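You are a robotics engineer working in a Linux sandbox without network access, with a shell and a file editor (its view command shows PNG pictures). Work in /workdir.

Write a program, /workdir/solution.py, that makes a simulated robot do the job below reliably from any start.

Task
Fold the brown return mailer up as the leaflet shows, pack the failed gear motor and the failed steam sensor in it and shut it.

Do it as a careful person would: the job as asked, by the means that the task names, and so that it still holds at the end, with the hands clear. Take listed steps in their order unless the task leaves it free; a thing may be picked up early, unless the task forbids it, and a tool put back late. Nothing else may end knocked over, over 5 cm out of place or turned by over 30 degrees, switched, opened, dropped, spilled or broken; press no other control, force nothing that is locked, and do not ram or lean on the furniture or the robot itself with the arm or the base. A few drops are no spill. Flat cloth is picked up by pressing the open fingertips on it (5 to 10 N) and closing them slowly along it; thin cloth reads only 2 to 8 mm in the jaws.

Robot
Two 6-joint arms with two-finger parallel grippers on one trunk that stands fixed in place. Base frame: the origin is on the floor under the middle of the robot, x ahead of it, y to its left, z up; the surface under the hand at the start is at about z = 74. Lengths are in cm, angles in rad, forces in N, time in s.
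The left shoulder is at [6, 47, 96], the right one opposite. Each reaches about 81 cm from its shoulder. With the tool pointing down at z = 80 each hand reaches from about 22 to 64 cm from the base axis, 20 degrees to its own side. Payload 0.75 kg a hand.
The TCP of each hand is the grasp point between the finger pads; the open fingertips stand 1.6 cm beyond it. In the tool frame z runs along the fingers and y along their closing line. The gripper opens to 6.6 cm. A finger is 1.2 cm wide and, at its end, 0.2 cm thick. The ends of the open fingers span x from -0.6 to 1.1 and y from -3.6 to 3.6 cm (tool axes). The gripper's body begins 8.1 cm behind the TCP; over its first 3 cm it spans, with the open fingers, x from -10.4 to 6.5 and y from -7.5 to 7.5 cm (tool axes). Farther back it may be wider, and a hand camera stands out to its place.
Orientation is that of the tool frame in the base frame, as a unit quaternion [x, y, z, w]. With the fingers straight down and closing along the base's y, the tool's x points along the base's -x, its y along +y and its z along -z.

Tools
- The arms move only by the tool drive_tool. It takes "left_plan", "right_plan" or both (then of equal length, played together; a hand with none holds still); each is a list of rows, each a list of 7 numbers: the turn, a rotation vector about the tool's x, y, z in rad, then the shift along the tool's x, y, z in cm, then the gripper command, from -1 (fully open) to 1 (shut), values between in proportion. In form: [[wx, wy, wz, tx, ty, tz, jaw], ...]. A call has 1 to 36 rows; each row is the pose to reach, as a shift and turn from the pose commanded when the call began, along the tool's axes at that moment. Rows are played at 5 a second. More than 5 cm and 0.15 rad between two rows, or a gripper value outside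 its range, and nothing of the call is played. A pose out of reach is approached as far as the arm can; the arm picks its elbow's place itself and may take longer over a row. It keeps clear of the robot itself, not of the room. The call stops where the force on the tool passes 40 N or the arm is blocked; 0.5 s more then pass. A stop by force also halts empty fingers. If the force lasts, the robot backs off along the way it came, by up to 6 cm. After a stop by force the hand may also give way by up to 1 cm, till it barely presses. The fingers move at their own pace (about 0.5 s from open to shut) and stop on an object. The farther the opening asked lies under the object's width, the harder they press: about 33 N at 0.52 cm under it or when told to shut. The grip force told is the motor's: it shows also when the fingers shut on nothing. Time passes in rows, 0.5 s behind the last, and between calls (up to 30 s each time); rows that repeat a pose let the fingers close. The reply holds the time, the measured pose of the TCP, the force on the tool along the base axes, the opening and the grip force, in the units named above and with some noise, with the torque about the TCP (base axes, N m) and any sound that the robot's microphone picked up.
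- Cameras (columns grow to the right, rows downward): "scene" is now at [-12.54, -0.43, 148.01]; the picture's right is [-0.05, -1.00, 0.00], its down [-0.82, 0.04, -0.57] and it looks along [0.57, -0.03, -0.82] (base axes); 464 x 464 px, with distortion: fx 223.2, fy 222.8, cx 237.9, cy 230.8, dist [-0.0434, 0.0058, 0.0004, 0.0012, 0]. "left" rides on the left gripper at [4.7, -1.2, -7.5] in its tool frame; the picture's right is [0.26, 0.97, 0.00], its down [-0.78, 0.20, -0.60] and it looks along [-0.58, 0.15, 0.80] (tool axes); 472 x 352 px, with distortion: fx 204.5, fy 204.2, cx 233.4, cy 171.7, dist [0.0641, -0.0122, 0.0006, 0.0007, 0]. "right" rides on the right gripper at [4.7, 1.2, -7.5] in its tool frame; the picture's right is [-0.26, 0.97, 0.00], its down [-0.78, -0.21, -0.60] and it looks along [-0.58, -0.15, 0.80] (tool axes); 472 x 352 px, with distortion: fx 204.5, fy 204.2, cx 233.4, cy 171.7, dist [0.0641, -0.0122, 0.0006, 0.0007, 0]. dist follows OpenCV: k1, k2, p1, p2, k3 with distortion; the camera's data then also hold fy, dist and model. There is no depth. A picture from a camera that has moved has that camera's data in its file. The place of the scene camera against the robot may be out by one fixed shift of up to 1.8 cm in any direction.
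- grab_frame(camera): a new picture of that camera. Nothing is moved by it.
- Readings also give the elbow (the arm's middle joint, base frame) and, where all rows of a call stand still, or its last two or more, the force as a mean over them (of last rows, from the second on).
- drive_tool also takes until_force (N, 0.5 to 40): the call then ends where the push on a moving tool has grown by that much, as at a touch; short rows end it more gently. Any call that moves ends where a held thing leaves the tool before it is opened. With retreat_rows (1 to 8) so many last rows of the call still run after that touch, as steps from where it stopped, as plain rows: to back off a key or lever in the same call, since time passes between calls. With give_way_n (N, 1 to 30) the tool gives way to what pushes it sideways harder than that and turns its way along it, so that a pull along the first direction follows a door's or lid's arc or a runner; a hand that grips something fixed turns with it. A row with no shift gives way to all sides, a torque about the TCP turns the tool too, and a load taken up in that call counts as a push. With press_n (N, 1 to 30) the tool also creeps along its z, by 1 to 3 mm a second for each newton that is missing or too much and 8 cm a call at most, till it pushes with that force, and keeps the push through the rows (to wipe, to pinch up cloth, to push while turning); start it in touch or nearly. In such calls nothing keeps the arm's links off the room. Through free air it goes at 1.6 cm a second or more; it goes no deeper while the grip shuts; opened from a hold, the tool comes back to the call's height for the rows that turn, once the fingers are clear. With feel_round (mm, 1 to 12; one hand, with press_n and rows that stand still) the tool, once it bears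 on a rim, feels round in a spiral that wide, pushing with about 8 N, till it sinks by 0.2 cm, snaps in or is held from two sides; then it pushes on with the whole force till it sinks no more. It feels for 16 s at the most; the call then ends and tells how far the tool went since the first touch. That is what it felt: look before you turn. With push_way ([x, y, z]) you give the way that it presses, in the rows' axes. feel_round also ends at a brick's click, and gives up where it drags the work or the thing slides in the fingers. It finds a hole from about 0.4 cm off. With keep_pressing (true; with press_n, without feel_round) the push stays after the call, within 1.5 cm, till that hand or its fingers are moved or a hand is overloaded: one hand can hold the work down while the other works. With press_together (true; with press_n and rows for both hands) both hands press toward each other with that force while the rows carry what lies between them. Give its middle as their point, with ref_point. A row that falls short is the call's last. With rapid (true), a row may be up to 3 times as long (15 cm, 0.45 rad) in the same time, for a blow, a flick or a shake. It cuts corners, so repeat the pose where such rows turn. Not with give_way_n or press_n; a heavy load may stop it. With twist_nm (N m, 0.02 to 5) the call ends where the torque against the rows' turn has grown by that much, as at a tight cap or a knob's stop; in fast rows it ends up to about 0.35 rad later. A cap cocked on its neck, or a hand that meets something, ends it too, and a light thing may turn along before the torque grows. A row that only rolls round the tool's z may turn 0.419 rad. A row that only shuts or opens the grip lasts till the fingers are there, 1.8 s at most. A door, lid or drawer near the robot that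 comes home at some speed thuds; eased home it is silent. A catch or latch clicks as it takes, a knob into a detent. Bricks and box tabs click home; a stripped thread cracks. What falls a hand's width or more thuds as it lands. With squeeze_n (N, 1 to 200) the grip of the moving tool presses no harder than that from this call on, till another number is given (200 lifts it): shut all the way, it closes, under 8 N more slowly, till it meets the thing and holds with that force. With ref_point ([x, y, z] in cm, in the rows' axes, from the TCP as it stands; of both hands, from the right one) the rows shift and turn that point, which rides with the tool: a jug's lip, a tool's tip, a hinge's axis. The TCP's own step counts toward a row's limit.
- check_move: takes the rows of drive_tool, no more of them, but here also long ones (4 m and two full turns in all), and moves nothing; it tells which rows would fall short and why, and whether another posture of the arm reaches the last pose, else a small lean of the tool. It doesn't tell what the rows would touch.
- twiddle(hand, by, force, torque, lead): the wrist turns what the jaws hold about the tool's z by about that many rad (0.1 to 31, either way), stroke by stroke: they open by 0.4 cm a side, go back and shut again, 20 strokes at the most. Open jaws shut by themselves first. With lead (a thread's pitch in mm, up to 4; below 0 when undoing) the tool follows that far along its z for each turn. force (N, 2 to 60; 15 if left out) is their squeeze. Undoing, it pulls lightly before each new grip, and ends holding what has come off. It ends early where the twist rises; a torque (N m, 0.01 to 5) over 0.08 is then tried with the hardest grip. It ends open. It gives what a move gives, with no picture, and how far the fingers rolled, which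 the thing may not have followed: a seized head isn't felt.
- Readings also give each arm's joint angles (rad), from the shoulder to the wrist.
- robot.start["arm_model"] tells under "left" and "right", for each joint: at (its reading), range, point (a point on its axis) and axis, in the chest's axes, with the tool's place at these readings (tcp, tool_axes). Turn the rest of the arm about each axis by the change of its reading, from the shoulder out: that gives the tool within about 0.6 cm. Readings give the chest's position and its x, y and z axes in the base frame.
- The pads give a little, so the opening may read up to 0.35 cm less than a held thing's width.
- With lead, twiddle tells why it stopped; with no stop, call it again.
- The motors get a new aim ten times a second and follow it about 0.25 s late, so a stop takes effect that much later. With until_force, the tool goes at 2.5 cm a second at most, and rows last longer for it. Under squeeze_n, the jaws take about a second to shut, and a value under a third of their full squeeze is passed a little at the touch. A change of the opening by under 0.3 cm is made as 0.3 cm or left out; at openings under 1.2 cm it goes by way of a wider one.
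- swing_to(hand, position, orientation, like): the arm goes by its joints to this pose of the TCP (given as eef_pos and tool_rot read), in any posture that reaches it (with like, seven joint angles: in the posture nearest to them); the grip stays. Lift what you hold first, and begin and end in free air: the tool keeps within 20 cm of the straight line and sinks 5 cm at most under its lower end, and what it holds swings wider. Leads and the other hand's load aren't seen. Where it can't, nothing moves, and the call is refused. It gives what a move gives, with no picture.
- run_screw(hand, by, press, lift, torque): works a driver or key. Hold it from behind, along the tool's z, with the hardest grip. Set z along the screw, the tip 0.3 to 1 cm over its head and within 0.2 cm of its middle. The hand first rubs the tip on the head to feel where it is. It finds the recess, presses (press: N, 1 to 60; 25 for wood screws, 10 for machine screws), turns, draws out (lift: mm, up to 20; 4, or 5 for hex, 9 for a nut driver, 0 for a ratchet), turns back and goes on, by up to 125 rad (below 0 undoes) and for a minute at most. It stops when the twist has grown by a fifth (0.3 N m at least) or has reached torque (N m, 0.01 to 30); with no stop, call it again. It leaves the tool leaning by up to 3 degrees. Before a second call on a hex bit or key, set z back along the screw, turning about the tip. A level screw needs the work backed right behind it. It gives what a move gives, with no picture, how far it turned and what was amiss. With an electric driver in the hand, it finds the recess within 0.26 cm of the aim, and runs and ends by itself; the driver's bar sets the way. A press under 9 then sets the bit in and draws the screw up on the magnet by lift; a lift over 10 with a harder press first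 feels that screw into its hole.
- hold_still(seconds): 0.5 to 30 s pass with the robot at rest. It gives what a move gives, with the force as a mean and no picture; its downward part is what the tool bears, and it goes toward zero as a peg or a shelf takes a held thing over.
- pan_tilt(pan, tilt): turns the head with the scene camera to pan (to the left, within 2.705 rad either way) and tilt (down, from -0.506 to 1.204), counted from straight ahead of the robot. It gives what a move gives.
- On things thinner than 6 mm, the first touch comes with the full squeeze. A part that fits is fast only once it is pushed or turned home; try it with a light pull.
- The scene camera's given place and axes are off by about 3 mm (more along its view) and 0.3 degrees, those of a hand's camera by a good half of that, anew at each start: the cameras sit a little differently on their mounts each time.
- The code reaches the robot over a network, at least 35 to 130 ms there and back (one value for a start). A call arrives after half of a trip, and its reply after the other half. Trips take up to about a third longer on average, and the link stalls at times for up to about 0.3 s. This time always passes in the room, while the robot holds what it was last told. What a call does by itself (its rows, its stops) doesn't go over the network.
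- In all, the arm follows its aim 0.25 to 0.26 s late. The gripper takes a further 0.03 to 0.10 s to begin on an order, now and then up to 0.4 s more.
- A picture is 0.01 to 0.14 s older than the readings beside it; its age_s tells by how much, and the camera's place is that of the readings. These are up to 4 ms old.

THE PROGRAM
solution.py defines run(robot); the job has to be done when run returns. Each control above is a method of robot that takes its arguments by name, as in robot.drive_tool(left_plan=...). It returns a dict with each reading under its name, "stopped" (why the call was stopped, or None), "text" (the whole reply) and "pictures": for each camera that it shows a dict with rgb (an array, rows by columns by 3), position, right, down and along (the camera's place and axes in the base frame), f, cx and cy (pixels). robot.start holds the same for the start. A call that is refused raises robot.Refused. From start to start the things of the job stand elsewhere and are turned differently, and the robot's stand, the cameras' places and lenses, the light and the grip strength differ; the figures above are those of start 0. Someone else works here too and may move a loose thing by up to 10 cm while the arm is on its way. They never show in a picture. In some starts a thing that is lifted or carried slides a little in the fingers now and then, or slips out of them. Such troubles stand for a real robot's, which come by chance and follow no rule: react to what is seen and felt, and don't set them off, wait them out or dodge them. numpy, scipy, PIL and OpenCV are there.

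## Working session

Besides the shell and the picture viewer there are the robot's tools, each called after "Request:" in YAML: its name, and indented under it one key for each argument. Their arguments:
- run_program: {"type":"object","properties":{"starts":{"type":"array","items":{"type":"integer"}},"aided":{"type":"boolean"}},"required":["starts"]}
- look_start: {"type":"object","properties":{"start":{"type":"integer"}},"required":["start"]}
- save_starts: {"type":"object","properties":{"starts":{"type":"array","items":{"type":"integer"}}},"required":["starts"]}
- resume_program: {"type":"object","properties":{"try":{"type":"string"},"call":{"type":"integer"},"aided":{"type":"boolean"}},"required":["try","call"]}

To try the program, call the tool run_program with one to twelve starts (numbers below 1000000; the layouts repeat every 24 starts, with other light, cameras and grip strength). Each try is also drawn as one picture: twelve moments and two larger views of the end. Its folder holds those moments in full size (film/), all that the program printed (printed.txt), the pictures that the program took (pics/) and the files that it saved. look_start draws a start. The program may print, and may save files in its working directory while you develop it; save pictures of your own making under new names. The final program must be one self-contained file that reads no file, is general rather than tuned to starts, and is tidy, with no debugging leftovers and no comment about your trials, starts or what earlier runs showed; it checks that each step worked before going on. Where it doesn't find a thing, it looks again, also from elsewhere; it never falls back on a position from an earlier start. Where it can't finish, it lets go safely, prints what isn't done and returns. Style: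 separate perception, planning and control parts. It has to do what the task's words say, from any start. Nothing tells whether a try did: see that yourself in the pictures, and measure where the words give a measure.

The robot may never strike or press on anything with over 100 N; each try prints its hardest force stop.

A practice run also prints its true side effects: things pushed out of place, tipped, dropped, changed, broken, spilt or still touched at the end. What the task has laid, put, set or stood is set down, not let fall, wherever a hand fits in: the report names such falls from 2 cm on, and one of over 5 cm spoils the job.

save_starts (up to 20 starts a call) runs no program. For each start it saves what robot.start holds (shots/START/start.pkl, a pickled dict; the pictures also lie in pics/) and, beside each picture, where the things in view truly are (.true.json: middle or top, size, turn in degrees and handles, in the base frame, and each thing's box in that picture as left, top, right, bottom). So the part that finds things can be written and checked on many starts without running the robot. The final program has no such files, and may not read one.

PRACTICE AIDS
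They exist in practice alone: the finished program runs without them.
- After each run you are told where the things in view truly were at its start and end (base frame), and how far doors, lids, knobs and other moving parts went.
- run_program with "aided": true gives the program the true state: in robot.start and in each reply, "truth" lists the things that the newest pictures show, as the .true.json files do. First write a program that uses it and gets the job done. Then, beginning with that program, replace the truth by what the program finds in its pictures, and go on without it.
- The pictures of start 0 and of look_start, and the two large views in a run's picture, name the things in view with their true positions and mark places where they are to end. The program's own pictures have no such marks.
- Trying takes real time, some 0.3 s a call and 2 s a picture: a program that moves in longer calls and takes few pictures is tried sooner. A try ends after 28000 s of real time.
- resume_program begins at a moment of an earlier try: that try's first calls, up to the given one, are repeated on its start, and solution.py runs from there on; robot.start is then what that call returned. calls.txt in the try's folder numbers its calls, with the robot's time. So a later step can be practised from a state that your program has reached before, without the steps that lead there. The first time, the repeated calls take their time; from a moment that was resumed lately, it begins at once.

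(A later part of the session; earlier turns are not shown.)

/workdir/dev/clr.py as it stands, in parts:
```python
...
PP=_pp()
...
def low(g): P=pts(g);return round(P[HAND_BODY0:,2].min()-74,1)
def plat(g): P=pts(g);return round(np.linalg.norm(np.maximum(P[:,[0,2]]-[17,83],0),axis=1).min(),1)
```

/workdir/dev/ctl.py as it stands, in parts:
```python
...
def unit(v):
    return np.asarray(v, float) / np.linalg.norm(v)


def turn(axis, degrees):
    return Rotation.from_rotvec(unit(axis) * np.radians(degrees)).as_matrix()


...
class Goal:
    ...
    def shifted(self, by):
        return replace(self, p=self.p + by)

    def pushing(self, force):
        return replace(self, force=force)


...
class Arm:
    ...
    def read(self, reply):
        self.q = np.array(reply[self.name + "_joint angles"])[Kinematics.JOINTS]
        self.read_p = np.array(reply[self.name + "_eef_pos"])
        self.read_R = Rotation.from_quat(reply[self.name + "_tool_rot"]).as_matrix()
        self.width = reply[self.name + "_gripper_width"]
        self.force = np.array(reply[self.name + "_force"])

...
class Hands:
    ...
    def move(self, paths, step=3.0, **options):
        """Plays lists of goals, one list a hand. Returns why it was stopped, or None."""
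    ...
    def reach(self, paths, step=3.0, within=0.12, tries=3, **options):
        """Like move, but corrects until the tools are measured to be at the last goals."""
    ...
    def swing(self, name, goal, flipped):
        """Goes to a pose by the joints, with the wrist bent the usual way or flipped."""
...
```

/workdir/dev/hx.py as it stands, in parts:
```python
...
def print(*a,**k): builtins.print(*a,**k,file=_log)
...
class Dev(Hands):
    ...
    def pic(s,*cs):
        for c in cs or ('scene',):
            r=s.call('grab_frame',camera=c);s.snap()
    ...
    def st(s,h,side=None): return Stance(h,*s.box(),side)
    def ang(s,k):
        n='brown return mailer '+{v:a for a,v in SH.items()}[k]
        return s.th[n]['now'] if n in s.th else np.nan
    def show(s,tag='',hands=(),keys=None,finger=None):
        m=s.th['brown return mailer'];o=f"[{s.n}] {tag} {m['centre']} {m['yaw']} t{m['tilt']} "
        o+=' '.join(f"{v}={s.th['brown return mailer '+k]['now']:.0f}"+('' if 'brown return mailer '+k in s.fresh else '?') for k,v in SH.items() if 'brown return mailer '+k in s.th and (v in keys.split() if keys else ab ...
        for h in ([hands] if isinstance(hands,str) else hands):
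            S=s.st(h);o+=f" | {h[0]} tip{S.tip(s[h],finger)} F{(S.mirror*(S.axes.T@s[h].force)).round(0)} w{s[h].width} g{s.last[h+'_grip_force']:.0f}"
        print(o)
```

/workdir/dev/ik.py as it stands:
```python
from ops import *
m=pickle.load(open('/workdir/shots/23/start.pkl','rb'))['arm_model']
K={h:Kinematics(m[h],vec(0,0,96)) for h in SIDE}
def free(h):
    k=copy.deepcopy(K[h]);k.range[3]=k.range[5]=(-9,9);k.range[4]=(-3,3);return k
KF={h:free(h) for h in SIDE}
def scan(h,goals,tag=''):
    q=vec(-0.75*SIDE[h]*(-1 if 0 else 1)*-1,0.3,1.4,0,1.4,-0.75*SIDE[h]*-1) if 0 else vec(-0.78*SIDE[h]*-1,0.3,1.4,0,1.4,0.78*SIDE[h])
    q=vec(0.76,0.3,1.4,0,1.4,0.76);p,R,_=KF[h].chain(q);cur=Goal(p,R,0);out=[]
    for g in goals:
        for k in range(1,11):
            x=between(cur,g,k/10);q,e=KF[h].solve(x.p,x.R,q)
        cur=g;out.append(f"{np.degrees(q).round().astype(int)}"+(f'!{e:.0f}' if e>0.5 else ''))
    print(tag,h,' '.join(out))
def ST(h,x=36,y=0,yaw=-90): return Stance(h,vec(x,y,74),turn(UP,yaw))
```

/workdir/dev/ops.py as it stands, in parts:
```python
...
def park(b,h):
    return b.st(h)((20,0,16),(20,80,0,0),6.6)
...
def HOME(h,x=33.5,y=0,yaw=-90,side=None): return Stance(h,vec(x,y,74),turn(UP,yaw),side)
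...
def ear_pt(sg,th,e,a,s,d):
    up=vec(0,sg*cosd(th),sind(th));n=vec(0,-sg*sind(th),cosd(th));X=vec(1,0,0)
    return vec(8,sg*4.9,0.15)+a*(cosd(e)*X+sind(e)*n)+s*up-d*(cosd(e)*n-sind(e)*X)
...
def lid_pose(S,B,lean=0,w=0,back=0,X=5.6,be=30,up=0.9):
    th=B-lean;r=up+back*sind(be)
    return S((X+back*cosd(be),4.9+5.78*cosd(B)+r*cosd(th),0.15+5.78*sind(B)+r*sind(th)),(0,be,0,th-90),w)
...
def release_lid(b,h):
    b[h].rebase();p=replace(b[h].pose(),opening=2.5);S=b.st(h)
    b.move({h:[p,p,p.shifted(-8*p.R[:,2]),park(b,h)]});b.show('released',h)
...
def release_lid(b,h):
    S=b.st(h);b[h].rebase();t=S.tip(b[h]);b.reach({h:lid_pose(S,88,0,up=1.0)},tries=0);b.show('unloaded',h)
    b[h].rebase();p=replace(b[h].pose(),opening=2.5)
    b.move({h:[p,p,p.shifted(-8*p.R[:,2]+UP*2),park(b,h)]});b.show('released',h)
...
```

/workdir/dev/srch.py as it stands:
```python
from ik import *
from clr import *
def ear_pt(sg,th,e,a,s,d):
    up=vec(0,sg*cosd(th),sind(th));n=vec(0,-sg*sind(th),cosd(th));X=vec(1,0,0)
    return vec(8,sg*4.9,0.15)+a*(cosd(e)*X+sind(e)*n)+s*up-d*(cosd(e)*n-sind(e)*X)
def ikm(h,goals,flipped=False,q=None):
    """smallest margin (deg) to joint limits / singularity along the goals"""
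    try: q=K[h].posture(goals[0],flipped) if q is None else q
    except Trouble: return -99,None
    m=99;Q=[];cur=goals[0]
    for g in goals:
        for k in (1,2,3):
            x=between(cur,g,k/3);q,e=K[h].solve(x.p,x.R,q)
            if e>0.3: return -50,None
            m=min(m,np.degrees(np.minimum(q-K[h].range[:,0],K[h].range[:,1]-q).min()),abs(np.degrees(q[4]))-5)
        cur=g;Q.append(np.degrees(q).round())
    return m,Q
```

Request:
resume_program:
  try: "043_start23"
  call: 22
  aided: true

```text
start 23: the program ran to its end; ended at 121 s after 36 calls; force stops 0; side effects: none; picture: runs/067_start23/film.png
truly, at the start (base frame, cm): brown return mailer middle [35.1, -1.9, 74.1], turned -82.0 degrees; failed gear motor middle [39.5, 29.3, 74.9], turned -104.0 degrees; brown return mailer inside top [35.5, -1.9, 74.3], turned -82.0 degrees; failed steam sensor middle [30.6, -28.9, 74.9], turned -89.0 degrees; brown return mailer right inner wall middle [37.6, -19.4, 74.1], turned to -0.0 degrees (shut 90.0, open 0.0); brown return mailer right wall top middle [37.2, -16.2, 74.1], turned to -0.0 degrees (shut 90.0, open 0.0); brown return mailer right outer wall middle [36.7, -13.0, 74.1], turned to -0.0 degrees (shut 90.0, open 0.0); brown return mailer right front ear middle [29.0, -13.0, 74.1], turned to -0.0 degrees (shut 90.0, open 0.0); brown return mailer right back ear middle [44.1, -10.8, 74.1], turned to 0.0 degrees (shut 90.0, open 0.0); brown return mailer left inner wall middle [32.6, 15.5, 74.1], turned to -0.0 degrees (shut 90.0, open 0.0); brown return mailer left wall top middle [33.0, 12.4, 74.1], turned to -0.0 degrees (shut 90.0, open 0.0); brown return mailer left outer wall middle [33.5, 9.2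, 74.1], turned to -0.0 degrees (shut 90.0, open 0.0); brown return mailer left front ear middle [26.1, 7.0, 74.1], turned to -0.0 degrees (shut 90.0, open 0.0); brown return mailer left back ear middle [41.2, 9.2, 74.1], turned to 0.0 degrees (shut 90.0, open 0.0); brown return mailer right lid wing middle [51.7, -8.9, 74.1], turned to 0.0 degrees (shut 90.0, open 0.0); brown return mailer front wall middle [27.4, -3.0, 74.1], turned to 0.0 degrees (shut 90.0, open 0.0)
truly, at the end (base frame, cm): brown return mailer middle [33.9, 0.5, 74.1], turned -74.0 degrees; failed gear motor middle [41.2, 23.8, 74.9], turned -108.0 degrees; brown return mailer inside top [34.2, 0.7, 74.3], turned -74.0 degrees; failed steam sensor middle [30.1, -29.6, 74.9], turned -84.0 degrees; brown return mailer left inner wall middle [28.9, 17.5, 74.2], turned to 0.0 degrees (shut 90.0, open 0.0); brown return mailer left back ear middle [35.9, 11.7, 76.9], turned to 2.6 degrees (shut 90.0, open 0.0); brown return mailer left wall top middle [29.8, 14.4, 74.2], turned to 0.1 degrees (shut 90.0, open 0.0); brown return mailer left lid wing middle [36.8, 11.1, 84.7], turned to 0.4 degrees (shut 90.0, open 0.0); brown return mailer left outer wall middle [30.7, 11.3, 74.2], turned to 0.3 degrees (shut 90.0, open 0.0); brown return mailer left front ear middle [25.7, 8.6, 76.8], turned to -11.8 degrees (shut 90.0, open 0.0); brown return mailer right lid wing middle [42.1, -6.7, 84.7], turned to 0.2 degrees (shut 90.0, open 0.0); brown return mailer back wall middle [38.8, 2.0, 77.1], turned to 84.6 degrees (shut 90.0, open 0.0); brown return mailer lid middle [39.5, 2.2, 84.7], turned to 0.5 degrees (shut 90.0, open 0.0); brown return mailer right inner wall middle [38.8, -16.4, 74.2],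 turned to -0.0 degrees (shut 90.0, open 0.0); brown return mailer right back ear middle [41.9, -7.6, 76.9], turned to -8.0 degrees (shut 90.0, open 0.0); brown return mailer right wall top middle [38.0, -13.3, 74.2], turned to -0.0 degrees (shut 90.0, open 0.0)
truly, parts that move: brown return mailer right inner wall turns from 90 (shut) to 0 (open) degrees: -0 at the start, -0 to -0 on the way, -0 at the end; brown return mailer right wall top turns from 90 (shut) to 0 (open) degrees: -0 at the start, -0 to -0 on the way, -0 at the end; brown return mailer right outer wall turns from 90 (shut) to 0 (open) degrees: -0 at the start, -0 to 0.3 on the way, 0 at the end; brown return mailer right front ear turns from 90 (shut) to 0 (open) degrees: -0 at the start, -25.7 to -0 on the way, -11.8 at the end; brown return mailer right back ear turns from 90 (shut) to 0 (open) degrees: 0 at the start, -8 to 0.1 on the way, -8 at the end; brown return mailer left inner wall turns from 90 (shut) to 0 (open) degrees: -0 at the start, -0 to -0 on the way, 0 at the end; brown return mailer left wall top turns from 90 (shut) to 0 (open) degrees: -0 at the start, -0 to 0.1 on the way, 0.1 at the end; brown return mailer left outer wall turns from 90 (shut) to 0 (open) degrees: -0 at the start, -0 to 2.2 on the way, 0.3 at the end
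```

```bash
cd /workdir; dev/lg
```

```text
/workdir/runs/067_start23
snap (41.0, (37.45, 1.57, 75.75), (31.42, -6.77, 80.1)) (41.0, (37.45, 1.57, 75.75), (31.42, -6.77, 80.1)) 22
[24] alone [36.2, -2.0, 74.2] -80.0 t1 F=83 | r tip[ 2.85 -5.3   4.65] F[-3.  1. -0.] w0.22 g33
[27] home [35.1, -6.3, 74.8] -110.0 t5 F=75 B=4 | r tip[ 2.85 -5.58  5.62] F[ 7. -1.  2.] w0.22 g33
[28] fold 115 [34.9, -6.4, 74.1] -110.0 t0 F=117 | r tip[ 2.82 -2.91  4.04] F[ 8. -3. 14.] w0.26 g33
[29] fold 135 [34.9, -6.4, 74.1] -110.0 t0 F=137 lfe=-2 rfe=-2 | r tip[ 2.8  -1.73  3.12] F[ 7. -3. 13.] w0.26 g33
[30] fold 146 [34.9, -6.4, 74.1] -110.0 t0 F=142 lfe=-8 rfe=-8 | r tip[ 2.78 -1.52  2.87] F[11. -5. 20.] w0.26 g33
[31] held [34.9, -6.4, 74.1] -110.0 t0 F=147 lfe=-26 rfe=-26 | r tip[ 2.76 -1.28  2.52] F[ 4. -1. 13.] w0.22 g33
[32] back [35.0, -6.1, 74.2] -111.0 t0 F=87 lfe=-12 rfe=-12 | r tip[ 2.85 -5.12  4.56] F[-7.  1. -3.] w0.22 g33
[35] propped [35.0, 1.8, 78.3] -72.0 t10 F=73 lfe=-12 rfe=-12 | r tip[ 2.76 -5.36  9.43] F[-6.  8. -3.] w0.22 g33
[36] swung [35.0, 1.8, 78.3] -72.0 t10 F=73 lfe=-12 rfe=-12 | l tip[17.73  8.13  9.69] F[ 3. -6.  3.] w6.59 g0
[42] around [35.1, 1.6, 78.4] -74.0 t9 F=74 lfe=-12 rfe=-12? lbe=5 | l tip[9.24 8.94 3.52] F[15. -1. 24.] w4.0 g0
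[43] pinch [35.1, 1.6, 78.2] -74.0 t11 F=72 L=3 T=1 lfe=-12 rfe=-12? lbe=39 | l tip[9.04 8.9  3.58] F[13.  1. 22.] w0.18 g33
[44] flatten 3 15 [34.8, 1.4, 76.4] -74.0 t9 F=78 B=16 T=1? lfe=-12 rfe=-12? lbe=34 | l tip[9.09 8.7  2.84] F[3. 7. 5.] w0.18 g33 | r tip[ 2.77 -4.98  7.59] F[ 7. -9. -2.] w0.26 g33
[45] flatten 1.2 30 [34.9, 1.3, 74.9] -74.0 t6 F=80 B=30 T=1? lfe=-12 rfe=-12? lbe=30 lo=2 | l tip[9.2  8.17 2.58] F[6. 6. 6.] w0.18 g33 | r tip[ 2.65 -5.31  5.82] F[ 2. -2.  1.] w0.26 g33
[46] flatten 0 45 [34.9, 1.2, 74.2] -74.0 t0 F=85 B=38 T=1? lfe=-12 rfe=-12? lbe=22 lo=1 | l tip[9.19 7.73 3.12] F[10.  4. 13.] w0.3 g32 | r tip[ 2.86 -5.26  4.55] F[ 5. -3.  5.] w0.26 g33
[49] released [34.7, 1.1, 74.1] -76.0 t0 F=85 B=57 T=1 lfe=-12 rfe=-12? lbe=17 | r tip[19.36  1.31 16.14] F[-0.  0. -5.] w6.59 g0
[49] alone [34.7, 1.1, 74.1] -76.0 t0 F=85 B=57 T=1 lfe=-12 rfe=-12? lbe=17 | l tip[9.27 6.7  3.79] F[ 6.  5. 13.] w0.22 g33
[50] fold 90 [34.6, 1.0, 74.2] -77.0 t0 F=85 B=91 T=1 lfe=-12 rfe=-12? lbe=8 | l tip[9.35 4.64 4.17] F[15. -1. 28.] w0.18 g33
[51] fold 115 [34.6, 0.9, 74.2] -77.0 t0 F=85 B=121 T=1 lfe=-12 rfe=-12? lbe=-2 | l tip[9.31 2.96 3.59] F[10.  1. 16.] w0.18 g34
[52] fold 130 [34.6, 0.9, 74.1] -77.0 t0 F=85 B=136 T=1 lfe=-12 rfe=-12? lbe=-9 | l tip[9.28 2.23 3.04] F[ 7.  2. 13.] w0.22 g33
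[53] fold 145 [34.6, 0.8, 74.1] -77.0 t0 F=85 B=138 T=1 lfe=-12 rfe=-12? lbe=-11 | l tip[9.26 2.26 2.87] F[15.  0. 28.] w0.33 g33
[55] held [34.6, 0.7, 74.3] -77.0 t1 F=85 B=144 lfe=-12 rfe=-12? lbe=-17 lo=2 | l tip[9.29 2.14 2.75] F[10.  1. 26.] w0.22 g33
[56] back [34.4, 0.7, 74.4] -79.0 t2 F=85 B=89 lfe=-12 rfe=-12? lbe=11 lo=2 | l tip[9.37 4.66 4.01] F[7. 0. 8.] w0.18 g33
[58] free [33.9, 0.5, 74.1] -74.0 t0 F=85? B=85 lfe=-12 rfe=-12? lbe=3 rbe=-8 | l tip[15.26  3.98  5.86] F[-2.  2. -7.] w2.0 g0
```

```bash
cd /workdir; cat > tmp/s2.py <<'EOF'
import sys,json;sys.path.insert(0,'/workdir/dev')
from srch import *
from ops import *
ALL=np.vstack([P for n,P in PP.items() if 'front' not in n])[:,:2]
def clear(x,y,yaw,p,r): return np.linalg.norm(ALL@turn(UP,yaw)[:2,:2].T+[x,y]-p,axis=1).min()-r
for n in range(24):
    th={}
    for f in glob.glob(f'/workdir/shots/{n}/pics/*.true.json'):
        for x in json.load(open(f))['things']: th[x['name']]=x
    m=vec(*th['failed gear motor']['centre'][:2]);s=vec(*th['failed steam sensor']['centre'][:2]);B=th['brown return mailer']
    c=lambda x,y,yaw:f'{clear(x,y,yaw,m,2.5):5.1f}/{clear(x,y,yaw,s,3):4.1f}'
    print(n,B['centre'][:2],B['yaw'],m,s,'start',c(*B['centre'][:2],B['yaw']),'|',c(35,-6,-110),c(34,0,-112),c(35,2,-72),c(35,0,-90),[k for k in th if 'mailer' not in k and 'failed' not in k])
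EOF
cd tmp; python s2.py
```

```text
0 [35.2, 4.8] -108.0 [50.8 24.3] [ 43.7 -23.4] start   2.9/ 9.3 |  11.0/-1.2   6.2/ 3.2   3.5/ 3.5   9.6/ 2.3 ['purple screwdriver', 'white panel button', 'green panel button', 'blue panel button']
1 [35.2, -6.2] -109.0 [36.1 24.7] [ 37.8 -33.8] start   7.9/ 5.6 |   7.7/ 6.2   2.0/12.2   1.3/12.1   1.9/10.5 []
2 [39.8, -1.9] -121.0 [48.8 31.7] [ 36.8 -23.9] start  11.6/ 1.4 |  17.3/ 0.3  12.1/ 4.2  10.4/ 2.2  12.3/ 0.6 []
3 [37.6, 1.9] -122.0 [36.  37.5] [ 46.6 -24.3] start  15.7/ 3.7 |  20.5/-1.6  14.6/ 3.6  12.6/ 5.2  14.7/ 5.3 []
4 [35.3, -12.4] -109.0 [52.3 30.8] [ 49.6 -34.3] start  23.5/ 2.0 |  17.6/ 8.2  12.6/14.0  10.1/15.7  14.1/14.3 []
5 [39.4, -3.0] -120.0 [36.5 29.2] [ 39.  -26.2] start  13.0/ 3.9 |  12.2/ 2.5   6.3/ 7.3   5.0/ 4.7   6.4/ 2.9 []
6 [35.3, 1.1] -74.0 [51.  27.5] [ 44.  -25.7] start   7.7/ 4.8 |  14.1/ 0.6   9.1/ 5.3   6.6/ 5.8  11.2/ 4.1 []
7 [36.1, -1.0] -122.0 [38.6 28.4] [ 52.6 -24.5] start   8.4/ 2.4 |  11.3/ 1.5   5.5/ 6.4   5.6/ 8.1   5.6/ 9.7 []
8 [38.1, -0.3] -117.0 [45.2 25.7] [ 30.3 -29.9] start   3.6/ 6.8 |  10.4/ 0.7   5.2/ 6.4   5.0/10.1   5.4/ 6.6 []
9 [35.2, -12.4] -105.0 [34.2 28.9] [ 41.9 -31.8] start  18.1/ 2.3 |  12.3/ 7.0   6.6/11.7   3.8/10.9   6.1/ 8.7 []
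10 [37.6, -3.4] -117.0 [35.4 32.6] [ 33.8 -35.2] start  15.1/ 8.8 |  15.7/ 5.8   9.8/12.1   7.7/13.8   9.7/11.9 []
11 [34.9, -4.1] -118.0 [35.2 28.3] [ 38.8 -34. ] start  11.0/ 9.7 |  11.4/ 7.0   5.7/12.9   3.6/12.4   5.5/10.7 []
12 [35.2, -0.9] -121.0 [46.3 26.9] [ 51.3 -25.1] start   6.7/ 3.5 |  11.9/ 0.9   6.7/ 6.0   5.9/ 7.8   7.1/ 9.9 []
13 [35.2, 7.8] -61.0 [39.9 37. ] [ 54.2 -21.8] start   8.9/11.8 |  20.0/-1.3  14.2/ 3.9  13.4/ 7.5  14.2/ 7.0 []
14 [35.9, -1.8] -69.0 [41.9 29.2] [ 39.4 -28.2] start  11.4/ 2.8 |  12.6/ 4.3   7.2/ 8.8   8.6/ 6.8   6.7/ 4.9 []
15 [38.3, 6.3] -104.0 [44.4 28.9] [ 32.5 -26.4] start   0.6/ 9.8 |  13.2/-2.7   7.8/ 3.3   8.3/ 6.0   7.4/ 3.1 []
16 [33.5, 4.6] -59.0 [45.1 32.5] [ 54.2 -23. ] start   6.3/11.0 |  16.8/-0.2  11.4/ 5.1  11.6/ 8.2  10.9/ 8.2 []
17 [33.5, 5.2] -128.0 [42.6 32.7] [ 39.1 -26.2] start   6.3/ 8.1 |  16.2/ 2.5  10.7/ 7.4  11.5/ 4.8  10.3/ 2.9 []
18 [38.1, -5.7] -52.0 [40.2 32.2] [ 48.3 -32.3] start  15.7/ 5.0 |  15.2/ 6.1   9.5/11.8   9.5/13.4   9.4/11.9 []
19 [36.6, -2.9] -54.0 [39.3 31.7] [ 49.4 -33.2] start  12.8/ 9.1 |  14.6/ 7.1   8.8/12.8   8.6/14.6   8.9/13.3 []
20 [34.2, -13.4] -75.0 [38.8 24.7] [ 57.9 -24.9] start  15.7/ 2.8 |   7.6/ 2.1   1.9/ 7.6   3.8/12.3   1.9/11.0 []
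21 [36.6, -8.6] -86.0 [44.3 33.8] [ 56.5 -33.4] start  19.8/11.3 |  17.7/10.2  12.3/15.6  13.0/17.6  11.8/18.6 []
22 [38.2, -2.6] -120.0 [40.6 31.2] [ 44.1 -28.6] start  12.1/ 4.7 |  14.3/ 3.3   8.6/ 8.1   9.0/ 8.6   8.4/ 6.5 []
23 [35.1, -1.9] -82.0 [39.5 29.3] [ 30.6 -28.9] start   8.3/ 3.9 |  12.3/-0.3   6.5/ 5.4   6.9/ 9.1   6.5/ 5.6 []
```

View /workdir/runs/067_start23/film.png

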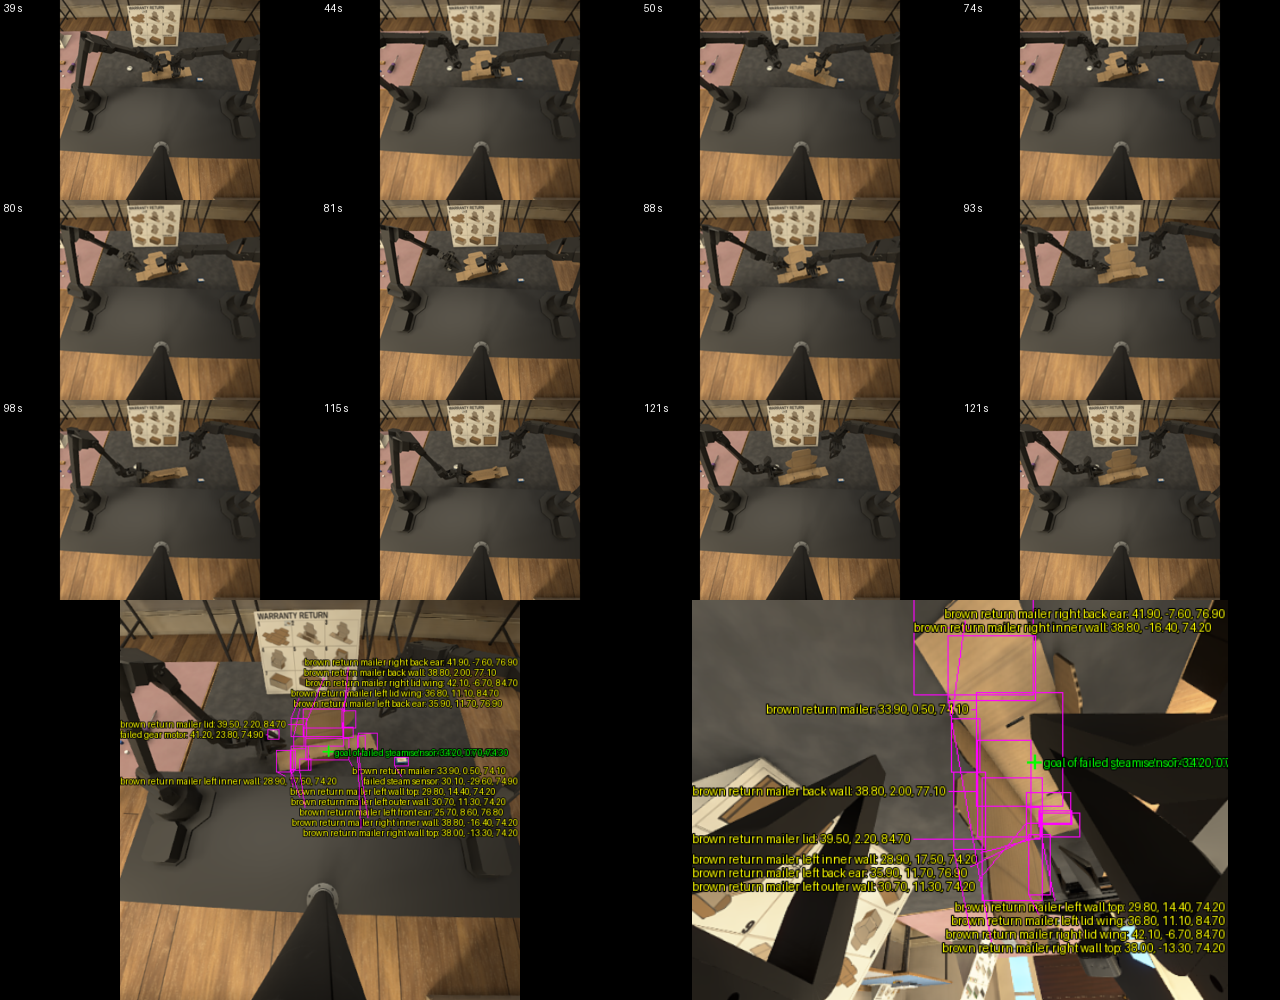

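```bash
cd /workdir; cat >> dev/ops.py <<'EOF'
def grip_lid(b,h,to=88,home=None):
    S=b.st(h);th=b.ang('B') if not hx.DRY else 85;G=lambda th,w=0,back=0:lid_pose(S,th,0,w,back)
    b.reach({h:[G(th,3.5,13),G(th,3.5,7.5)]},tries=1,within=0.3);b.reach({h:G(th,3.5)},tries=1,within=0.2);b.move({h:[G(th)]*2});b.show('grip',h)
    if home is not None:
        b.move({h:b[h].goal.shifted(UP*0.5)});S=home;b.reach({h:G(th).shifted(UP*0.5)},tries=1,within=0.2)
    b.reach({h:G(to)},tries=1);b.mem['grip']=G(to);b.move({h:G(to).pushing(DN*12)});b.show('upright',h)
def ear(b,h,sg,th,a=3.0,s=3.4):
    S=b.st(h);att=(0,32,0,sg*(th-90));fr=(0,-sg,0)
    G=lambda e,d,w=4.2:S(ear_pt(sg,th,e,a,s,d),att,w,fr)
    b.reach({h:[G(0,2.2).shifted(S.way(5,0,4)),G(0,1.9)]},tries=1,within=0.3);b.show('ear',h,finger=fr)
    for E in (np.linspace(10,60,6),np.linspace(70,125,6)):
        b.move({h:[G(e,np.interp(e,(0,40),(0.9,0.25)),np.interp(e,(100,125),(4.2,3.3))).pushing((0.5+e/50)*unit(G(e+1,0).p-G(e,0).p)) for e in E]},step=0.7);b.show(f'swept',h,finger=fr)
    W=lambda w:S(ear_pt(sg,th,180,a*0.9,s,0.2-w/2),att,w)
    b.move({h:[W(2.0),W(1.3),replace(W(0.8),opening=0),W(2.0),W(4.2)]},step=0.7);b.show('pinched',h)
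    b.move({h:[W(5).shifted(S.way(2.5,0,3.2)),W(5).shifted(S.way(8,0,5))]},step=1.5);b.show('off',h)
EOF
cat > solution.py <<'EOF'
import sys; sys.path.insert(0,'/workdir/dev')
from ops import *
def run(robot):
    b=Dev(robot,23);b.mem['assume']={}
    b.move({L:b[L].goal.shifted(vec(0,6,8))});b.swing(L,park(b,L),False)
    grip_lid(b,R_,home=HOME(R_,36));ear(b,L,1,88);ear(b,L,-1,85);b.move({L:park(b,L)});b.pic('scene',L)
    release_lid(b,R_);grip_lid(b,L);ear(b,R_,1,88);ear(b,R_,-1,85);b.move({R_:park(b,R_)});b.pic('scene',R_)
EOF
dev/pre 067 58
```

```text
Traceback (most recent call last):
  File "/workdir/dev/dry.py", line 58, in <module>
    f=Fake(int(sys.argv[1]),float(sys.argv[2]) if len(sys.argv)>2 else None)
  File "/workdir/dev/dry.py", line 15, in __init__
    d=pickle.load(open(f'/workdir/tmp/snaps/{n}_{t:.2f}.pkl','rb'));k=min(list(d)[::-1],key=lambda x:abs(d[x][1]-int(sys.argv[3])) if len(sys.argv)>3 else 0);arms,_,th,_=d[k];s.start['time']=k[0]
                  ~~~~^^^^^^^^^^^^^^^^^^^^^^^^^^^^^^^^^^^^^^^^^^^^
FileNotFoundError: [Errno 2] No such file or directory: '/workdir/tmp/snaps/23_120.70.pkl'
```

```bash
cd /workdir; tail -3 runs/067_start23/calls.txt; dev/pre 067 57
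```

```text
56 118.8 s drive_tool
57 120.6 s drive_tool
58 120.7 s grab_frame
   swing left [ 18.   9. 148. -69. -51.  31.] [ 51.  -1. 121.  -1.  50.  -3.] box [28. 20. 87.] [40. 24. 91.]
   watch 63 right: lid/f:-0.2@1.0 right wing/f:-0.1@2.0 back/f:-0.1@1.0
   watch 64 right: lid/f:-0.2@1.0 right wing/f:-0.2@1.0 back/f:0.3@1.0
   watch 65 right: right wing/f:-0.8@1.0 lid/f:-0.2@0.5 back/f:0.2@0.5
   watch 66 right: right wing/f:-0.9@1.0 right back ear/f:0.1@1.0 lid/f:0.2@1.0 back/f:0.2@1.0
   watch 67 right: right wing/f:-0.9@1.0 right back ear/f:0.1@1.0 lid/f:0.2@1.0 back/f:0.2@1.0
   watch 69 left: left back ear/f:-0.3@1.0
   watch 71 left: left wing/B:-0.1@1.0 back/f:-0.2@3.0 lid/f:-0.1@3.0 left wing/f:-0.1@3.0 left back ear/f:-0.0@3.0
   watch 72 left: back/f:0.3@0.3
   watch 73 left: PLAT:-1.5@0.8 left front ear/f:0.0@2.0
Traceback (most recent call last):
  File "/workdir/dev/dry.py", line 62, in <module>
    runpy.run_path('/workdir/solution.py')['run'](f);print('time',f.r['time'])
    ~~~~~~~~~~~~~~~~~~~~~~~~~~~~~~~~~~~~~~~~~~~~~^^^
  File "/workdir/solution.py", line 6, in run
    grip_lid(b,R_,home=HOME(R_,36));ear(b,L,1,88);ear(b,L,-1,85);b.move({L:park(b,L)});b.pic('scene',L)
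                                                  ~~~^^^^^^^^^^^
  File "/workdir/dev/ops.py", line 435, in ear
    b.reach({h:[G(0,2.2).shifted(S.way(5,0,4)),G(0,1.9)]},tries=1,within=0.3);b.show('ear',h,finger=fr)
    ~~~~~~~^^^^^^^^^^^^^^^^^^^^^^^^^^^^^^^^^^^^^^^^^^^^^^^^^^^^^^^^^^^^^^^^^^
  File "/workdir/dev/hx.py", line 52, in f
    try:r=getattr(Hands,name)(s,*a,**k)
          ~~~~~~~~~~~~~~~~~~~^^^^^^^^^^
  File "/workdir/dev/ctl.py", line 216, in reach
    stopped = self.move(paths, step, **options)
  File "/workdir/dev/hx.py", line 52, in f
    try:r=getattr(Hands,name)(s,*a,**k)
          ~~~~~~~~~~~~~~~~~~~^^^^^^^^^^
  File "/workdir/dev/ctl.py", line 196, in move
    rows[name] += [(*self[name].command_for(goal), goal.opening) for goal in goals]
                     ~~~~~~~~~~~~~~~~~~~~~~^^^^^^
  File "/workdir/dev/ctl.py", line 149, in command_for
    raise Trouble(f"the {self.name} hand cannot reach {goal.p.round(1)}")
ctl.Trouble: the left hand cannot reach [25.6 15.2 82.4]
```

```bash
cd /workdir; cat > tmp/s1.py <<'EOF'
import sys;sys.path.insert(0,'/workdir/dev')
from srch import *
from ops import *
import itertools
out=[]
def earpath(S,sg,th,aim=0,pitch=32):
    att=(aim,pitch,0,sg*(th-90));fr=(0,-sg,0)
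    G=lambda e,d,w=4.2:S(ear_pt(sg,th,e,3,3.4,d),att,w,fr)
    return [G(0,2.2).shifted(S.way(4,0,3)),G(0,1.9),G(60,.3),G(125,.3),G(180,0,1)]
for x,y,yaw in itertools.product((36,38,40),(-2,0,2),(-100,-90)):
    S=HOME(L,x,y,yaw)
    P=earpath(S,1,88)+earpath(S,-1,85);m,Q=ikm(L,[S((20,0,16),(20,80,0,0))]+P)
    m2,_=ikm(R_,[lid_pose(HOME(R_,x,y,yaw),88)])
    out.append((round(m),round(m2),x,y,yaw,min(plat(g) for g in P),min(low(g) for g in P),None if Q is None else (Q[1],Q[6])))
for o in sorted(out,key=lambda o:-o[0]):print(*o)
print(np.degrees(K[L].range))
EOF
cd tmp; time python s1.py
```

```text
13 31 40 0 -100 8.9 2.1 (array([  18.,   53.,   73.,   66.,   67., -117.]), array([  23.,   30.,  127.,   90.,   55., -158.]))
12 34 38 -2 -100 6.9 2.1 (array([  21.,   51.,   77.,   68.,   64., -118.]), array([  28.,   29.,  129.,   96.,   53., -160.]))
12 30 40 2 -100 8.9 2.1 (array([  16.,   52.,   75.,   66.,   68., -119.]), array([  19.,   29.,  128.,   88.,   56., -159.]))
11 32 40 -2 -100 8.9 2.1 (array([  20.,   54.,   71.,   66.,   66., -115.]), array([  26.,   30.,  125.,   92.,   53., -157.]))
10 33 38 0 -100 6.9 2.1 (array([  19.,   50.,   80.,   68.,   65., -120.]), array([  24.,   28.,  131.,   93.,   54., -161.]))
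9 31 36 -2 -100 4.9 2.1 (array([  22.,   48.,   84.,   70.,   62., -121.]), array([  29.,   28.,  133.,   99.,   53., -163.]))
9 32 38 2 -100 6.9 2.1 (array([  16.,   49.,   82.,   67.,   66., -122.]), array([  21.,   28.,  133.,   91.,   56., -162.]))
7 32 36 0 -100 4.9 2.1 (array([  19.,   47.,   86.,   70.,   63., -123.]), array([  26.,   27.,  135.,   97.,   54., -164.]))
6 27 40 -2 -90 5.5 2.1 (array([  20.,   45.,   91.,   77.,   56., -124.]), array([  34.,   27.,  135.,  115.,   49., -166.]))
5 33 36 2 -100 4.9 2.1 (array([  17.,   46.,   88.,   69.,   65., -125.]), array([  22.,   26.,  137.,   94.,   55., -166.]))
5 26 40 0 -90 5.5 2.1 (array([  17.,   44.,   92.,   76.,   57., -125.]), array([  30.,   26.,  137.,  113.,   50., -168.]))
3 30 38 -2 -90 3.5 2.1 (array([  21.,   42.,   96.,   80.,   54., -127.]), array([  36.,   26.,  138.,  119.,   49., -170.]))
3 25 40 2 -90 5.5 2.1 (array([  15.,   43.,   94.,   76.,   58., -127.]), array([  26.,   26.,  139.,  110.,   52., -169.]))
2 28 38 0 -90 3.5 2.1 (array([  18.,   41.,   98.,   79.,   56., -129.]), array([  33.,   25.,  141.,  117.,   51., -171.]))
0 32 36 -2 -90 1.6 2.1 (array([  22.,   40.,  101.,   83.,   53., -130.]), array([  39.,   25.,  142.,  124.,   50., -173.]))
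0 27 38 2 -90 3.5 2.1 (array([  16.,   41.,   99.,   78.,   57., -130.]), array([  29.,   25.,  143.,  114.,   52., -172.]))
-50 30 36 0 -90 1.6 2.1 None
-50 29 36 2 -90 1.6 2.1 None
[[-175.  175.]
 [-104.   70.]
 [   2.  178.]
 [-175.  175.]
 [-105.  126.]
 [-175.  175.]]
real	0m1.001s
user	0m1.141s
sys	0m0.053s
```

```bash
cd /workdir; python - <<'EOF'
import re
s=open('dev/ops.py').read()
s=s.replace("S=home;b.reach({h:G(th).shifted(UP*0.5)},tries=1,within=0.2)","S=home;b.reach({h:G(th).shifted(UP*0.5)},tries=1,within=0.2)\n        if hx.DRY:b.th['brown return mailer'].update(centre=list(S.origin),yaw=np.degrees(np.arctan2(S.axes[1,0],S.axes[0,0])))")
open('dev/ops.py','w').write(s)
EOF
cat > solution.py <<'EOF'
import sys; sys.path.insert(0,'/workdir/dev')
from ops import *
def run(robot):
    b=Dev(robot,23);b.mem['assume']={}
    b.move({L:b[L].goal.shifted(vec(0,6,8))});b.swing(L,park(b,L),False)
    grip_lid(b,R_,home=HOME(R_,39,0,-102));ear(b,L,1,88);ear(b,L,-1,85);b.move({L:park(b,L)});b.pic('scene',L)
    release_lid(b,R_);grip_lid(b,L,home=HOME(L,39,0,-78));ear(b,R_,1,88);ear(b,R_,-1,85);b.move({R_:park(b,R_)});b.pic('scene',R_)
EOF
dev/pre 067 57
```

```text
   swing left [ 18.   9. 148. -69. -51.  31.] [ 51.  -1. 121.  -1.  50.  -3.] box [28. 20. 87.] [40. 24. 91.]
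   watch 63 right: lid/f:-0.2@1.0 right wing/f:-0.1@2.0 back/f:-0.1@1.0
   watch 64 right: lid/f:-0.2@1.0 right wing/f:-0.2@1.0 back/f:0.3@1.0
   watch 65 right: right wing/f:-0.6@1.0 lid/f:-0.3@0.3 back/f:0.3@0.3
   watch 66 right: lid/f:-0.5@1.0 right wing/f:-0.5@1.0 back/f:-0.1@1.0
   watch 67 right: lid/f:-0.5@1.0 right wing/f:-0.5@1.0 back/f:-0.1@1.0
   watch 69 left: left back ear/f:-0.3@1.0
   watch 71 left: left wing/B:-0.1@1.0 back/f:-0.2@3.0 lid/f:-0.1@3.0 left wing/f:-0.1@3.0 left back ear/f:-0.0@3.0
   watch 72 left: back/f:0.3@0.3
   watch 73 left: left front ear/f:0.0@2.0
   watch 74 left: left front ear/f:-0.3@0.5
   watch 75 left: left front ear/f:-0.0@6.0
   watch 76 left: front/f:-0.3@3.0 left front ear/f:-0.4@3.0
   watch 77 left: front/f:0.2@0.3 left front ear/f:0.3@0.3
   watch 81 right: right wing/f:-0.7@0.5 right back ear/f:-0.4@0.5 back/f:-0.4@0.5 lid/f:-0.5@1.0
   watch 85 left: lid/f:-0.2@1.0 left wing/f:-0.1@2.0 back/f:-0.1@1.0
   watch 86 left: lid/f:-0.2@1.0 left wing/f:-0.2@1.0 back/f:0.3@1.0
   watch 87 left: left wing/f:-1.2@0.3 lid/f:0.0@0.3
   watch 88 left: lid/f:-0.5@1.0 left wing/f:-0.5@1.0 back/f:-0.1@1.0
   watch 89 left: lid/f:-0.5@1.0 left wing/f:-0.5@1.0 back/f:-0.1@1.0
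   watch 90 right: right back ear/f:0.1@2.0
   watch 91 right: right back ear/f:-0.4@0.5
   watch 92 right: right back ear/f:0.1@6.0
   watch 93 right: right wing/B:-0.1@1.0 back/f:-0.2@3.0 right back ear/f:-0.3@3.0 lid/f:-0.1@3.0 right wing/f:-0.1@3.0
   watch 94 right: back/f:0.3@0.3
   watch 95 right: right front ear/f:0.0@2.0
   watch 96 right: right front ear/f:-0.3@0.5
   watch 97 right: right front ear/f:-0.0@6.0
   watch 98 right: front/f:-0.3@3.0 right front ear/f:-0.4@3.0
   watch 99 right: front/f:0.2@0.3 right front ear/f:0.2@0.3
time 192.59999999999994
```

```bash
cd /workdir; sed -i 's/att=(0,32,0,sg\*(th-90))/att=(0,31,0,sg*(th-90))/; s/ear_pt(sg,th,180,a\*0.9,s/ear_pt(sg,th,180,a*0.75,s/' dev/ops.py
```

```text
(no output)
```

Request:
resume_program:
  try: "067_start23"
  call: 57
  aided: true

```text
start 23: the program crashed; ended at 163 s after 26 calls; force stops 1, the hardest at 40 N; side effects: wr box left front ear is still touched; wr box lid is still touched; wr box flap is still touched; wr box right dust is still touched; picture: runs/068_start23/film.png
truly, at the start (base frame, cm): brown return mailer middle [35.1, -1.9, 74.1], turned -82.0 degrees; failed gear motor middle [39.5, 29.3, 74.9], turned -104.0 degrees; brown return mailer inside top [35.5, -1.9, 74.3], turned -82.0 degrees; failed steam sensor middle [30.6, -28.9, 74.9], turned -89.0 degrees; brown return mailer right inner wall middle [37.6, -19.4, 74.1], turned to -0.0 degrees (shut 90.0, open 0.0); brown return mailer right wall top middle [37.2, -16.2, 74.1], turned to -0.0 degrees (shut 90.0, open 0.0); brown return mailer right outer wall middle [36.7, -13.0, 74.1], turned to -0.0 degrees (shut 90.0, open 0.0); brown return mailer right front ear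 middle [29.0, -13.0, 74.1], turned to -0.0 degrees (shut 90.0, open 0.0); brown return mailer right back ear middle [44.1, -10.8, 74.1], turned to 0.0 degrees (shut 90.0, open 0.0); brown return mailer left inner wall middle [32.6, 15.5, 74.1], turned to -0.0 degrees (shut 90.0, open 0.0); brown return mailer left wall top middle [33.0, 12.4, 74.1], turned to -0.0 degrees (shut 90.0, open 0.0); brown return mailer left outer wall middle [33.5, 9.2, 74.1], turned to -0.0 degrees (shut 90.0, open 0.0); brown return mailer left front ear middle [26.1, 7.0, 74.1], turned to -0.0 degrees (shut 90.0, open 0.0); brown return mailer left back ear middle [41.2, 9.2, 74.1], turned to 0.0 degrees (shut 90.0, open 0.0); brown return mailer right lid wing middle [51.7, -8.9, 74.1], turned to 0.0 degrees (shut 90.0, open 0.0); brown return mailer front wall middle [27.4, -3.0, 74.1], turned to 0.0 degrees (shut 90.0, open 0.0)
truly, at the end (base frame, cm): brown return mailer middle [39.6, 7.3, 82.2], turned -135.0 degrees; failed gear motor middle [41.2, 23.8, 74.9], turned -108.0 degrees; brown return mailer inside top [39.8, 6.9, 82.4], turned -135.0 degrees; failed steam sensor middle [30.1, -29.6, 74.9], turned -84.0 degrees; brown return mailer right lid wing middle [40.6, -9.9, 83.6], turned to -10.5 degrees (shut 90.0, open 0.0); brown return mailer left front ear middle [42.6, 15.3, 89.0], turned to -11.7 degrees (shut 90.0, open 0.0); brown return mailer right back ear middle [38.3, -4.7, 78.4], turned to -8.0 degrees (shut 90.0, open 0.0); brown return mailer lid middle [46.0, -4.0, 88.3], turned to 36.2 degrees (shut 90.0, open 0.0); brown return mailer left outer wall middle [46.6, 14.2, 87.7], turned to -1.4 degrees (shut 90.0, open 0.0); brown return mailer back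 wall middle [44.4, 1.4, 83.7], turned to 19.2 degrees (shut 90.0, open 0.0); brown return mailer left wall top middle [48.6, 16.2, 89.3], turned to 1.3 degrees (shut 90.0, open 0.0); brown return mailer left inner wall middle [50.5, 18.1, 90.9], turned to 1.2 degrees (shut 90.0, open 0.0); brown return mailer front wall middle [36.8, 8.9, 83.8], turned to 132.5 degrees (shut 90.0, open 0.0); brown return mailer tuck flap middle [46.3, -8.7, 93.8], turned to 0.7 degrees (shut 90.0, open 0.0); brown return mailer right outer wall middle [32.6, 0.3, 77.1], turned to 8.4 degrees (shut 90.0, open 0.0); brown return mailer left back ear middle [47.9, 6.4, 89.3], turned to 88.4 degrees (shut 90.0, open 0.0)
truly, parts that move: brown return mailer right inner wall turns from 90 (shut) to 0 (open) degrees: -0 at the start, -0 to -0 on the way, -0 at the end; brown return mailer right wall top turns from 90 (shut) to 0 (open) degrees: -0 at the start, -0 to -0 on the way, -0 at the end; brown return mailer right outer wall turns from 90 (shut) to 0 (open) degrees: -0 at the start, -0 to 8.4 on the way, 8.4 at the end; brown return mailer right front ear turns from 90 (shut) to 0 (open) degrees: -0 at the start, -25.7 to -0 on the way, -11.7 at the end; brown return mailer right back ear turns from 90 (shut) to 0 (open) degrees: 0 at the start, -8 to 0.1 on the way, -8 at the end; brown return mailer left inner wall turns from 90 (shut) to 0 (open) degrees: -0 at the start, -0 to 1.2 on the way, 1.2 at the end; brown return mailer left wall top turns from 90 (shut) to 0 (open) degrees: -0 at the start, -0 to 5.9 on the way, 1.3 at the end; brown return mailer left outer wall turns from 90 (shut) to 0 (open) degrees: -0 at the start, -8.3 to 2.2 on the way, -1.4 at the end
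Traceback (most recent call last):
  File "solution.py", line 7, in run
    release_lid(b,R_);grip_lid(b,L,home=HOME(L,39,0,-78));ear(b,R_,1,88);ear(b,R_,-1,85);b.move({R_:park(b,R_)});b.pic('scene',R_)
    ~~~~~~~~~~~^^^^^^
  File "/workdir/dev/ops.py", line 250, in release_lid
    S=b.st(h);b[h].rebase();t=S.tip(b[h]);b.reach({h:lid_pose(S,88,0,up=1.0)},tries=0);b.show('unloaded',h)
                                          ~~~~~~~^^^^^^^^^^^^^^^^^^^^^^^^^^^^^^^^^^^^^
  File "/workdir/dev/hx.py", line 52, in f
    try:r=getattr(Hands,name)(s,*a,**k)
          ~~~~~~~~~~~~~~~~~~~^^^^^^^^^^
  File "/workdir/dev/ctl.py", line 216, in reach
    stopped = self.move(paths, step, **options)
  File "/workdir/dev/hx.py", line 52, in f
    try:r=getattr(Hands,name)(s,*a,**k)
          ~~~~~~~~~~~~~~~~~~~^^^^^^^^^^
  File "/workdir/dev/ctl.py", line 196, in move
    rows[name] += [(*self[name].command_for(goal), goal.opening) for goal in goals]
                     ~~~~~~~~~~~~~~~~~~~~~~^^^^^^
  File "/workdir/dev/ctl.py", line 149, in command_for
    raise Trouble(f"the {self.name} hand cannot reach {goal.p.round(1)}")
ctl.Trouble: the right hand cannot reach [39.  -2.3 82. ]
```

```bash
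cd /workdir; dev/lg
```

```text
/workdir/runs/068_start23
snap (120.6, (32.22, 17.25, 80.42), (40.71, -17.88, 92.47)) (120.6, (32.24, 17.26, 80.4), (40.7, -17.87, 92.48)) 57
[63] grip [33.9, 0.6, 74.2] -74.0 t0 F=85 B=84 lfe=-12? rfe=-12 lbe=3? rbe=-8 | r tip[5.61 5.57 6.85] F[ 1. -7.  3.] w0.18 g33
[68] upright [39.1, 0.0, 74.2] -103.0 t0 F=85 B=88 L=1 lfe=-12? rfe=-12 lbe=2 rbe=-8 | r tip[5.64 5.12 6.85] F[-2. -0. 12.] w0.18 g33
[70] ear [39.1, 0.0, 74.2] -103.0 t0 F=85? B=88 L=1 lfe=-12? rfe=-12 lbe=2 rbe=-8 | l tip[11.06  7.09  3.58] F[  2. -10.   3.] w4.29 g0
[71] swept [38.9, 0.0, 74.2] -102.0 t0 F=85? B=88 L=1 lfe=-12 rfe=-12? lbe=58 rbe=-8 | l tip[9.74 2.75 3.3 ] F[-1. 10. -5.] w4.29 g0
[72] swept [38.9, 0.0, 74.2] -102.0 t0 F=85? B=88 L=1 lfe=-12 rfe=-12? lbe=130 rbe=-8 | l tip[6.32 2.97 4.04] F[ 4. -6.  3.] w3.37 g1
[73] pinched [39.3, 0.1, 74.2] -105.0 t0 F=85? B=88 lfe=-12 rfe=-12 lbe=165 rbe=-8 | l tip[5.53 6.44 3.64] F[ 1. -9.  5.] w4.25 g1
[74] off [39.3, 0.0, 74.2] -104.0 t0 F=85? B=88 L=1 lfe=-12? rfe=-12 lbe=88 rbe=-8 | l tip[13.98  6.95  8.18] F[-1.  9. -4.] w5.0 g0
[76] ear [39.3, 0.0, 74.2] -104.0 t0 F=85? B=88 L=1 lfe=-10 rfe=-12 lbe=88? rbe=-8 | l tip[11.05 -6.88  3.32] F[ 2. -2.  3.] w4.37 g0
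[77] swept [39.4, 0.0, 74.4] -105.0 t2 F=85? B=84 L=4 lfe=24 rfe=-12 lbe=88 rbe=-8 lo=-6 lt=4 ro=2 | l tip[10.53 -2.93  3.42] F[ 11. -17.   8.] w4.25 g0
  !! 78 ['stopped in row 6 (left hand): the force on the tool passed its limit at 40 N (the readings are from after the stop); the commanded pose is now the measured one']
[78] swept [40.5, -1.1, 74.5] -105.0 t2 F=85? B=84 L=5 lfe=26 rfe=-12 lbe=88 rbe=-8 lo=-8 lt=6 ro=2 | l tip[10.51 -2.87  3.5 ] F[ 1. -0.  2.] w3.4 g0
[79] pinched [39.7, -2.6, 74.2] -96.0 t0 F=85? B=83 L=3 lfe=27 rfe=-12 lbe=88 rbe=-8 lo=-1 lt=2 li=1 rw=4 | l tip[10.79 -5.34  3.11] F[ 3.  8. -4.] w4.22 g1
[80] off [36.0, 1.8, 78.1] -110.0 t23 F=75 B=62 L=46 lfe=17 rfe=-12? lbe=88? rbe=-8 lo=-1 lt=1 li=1 rw=-1 | l tip[10.72 -5.9   8.47] F[-11.  10.  -6.] w5.07 g2
```

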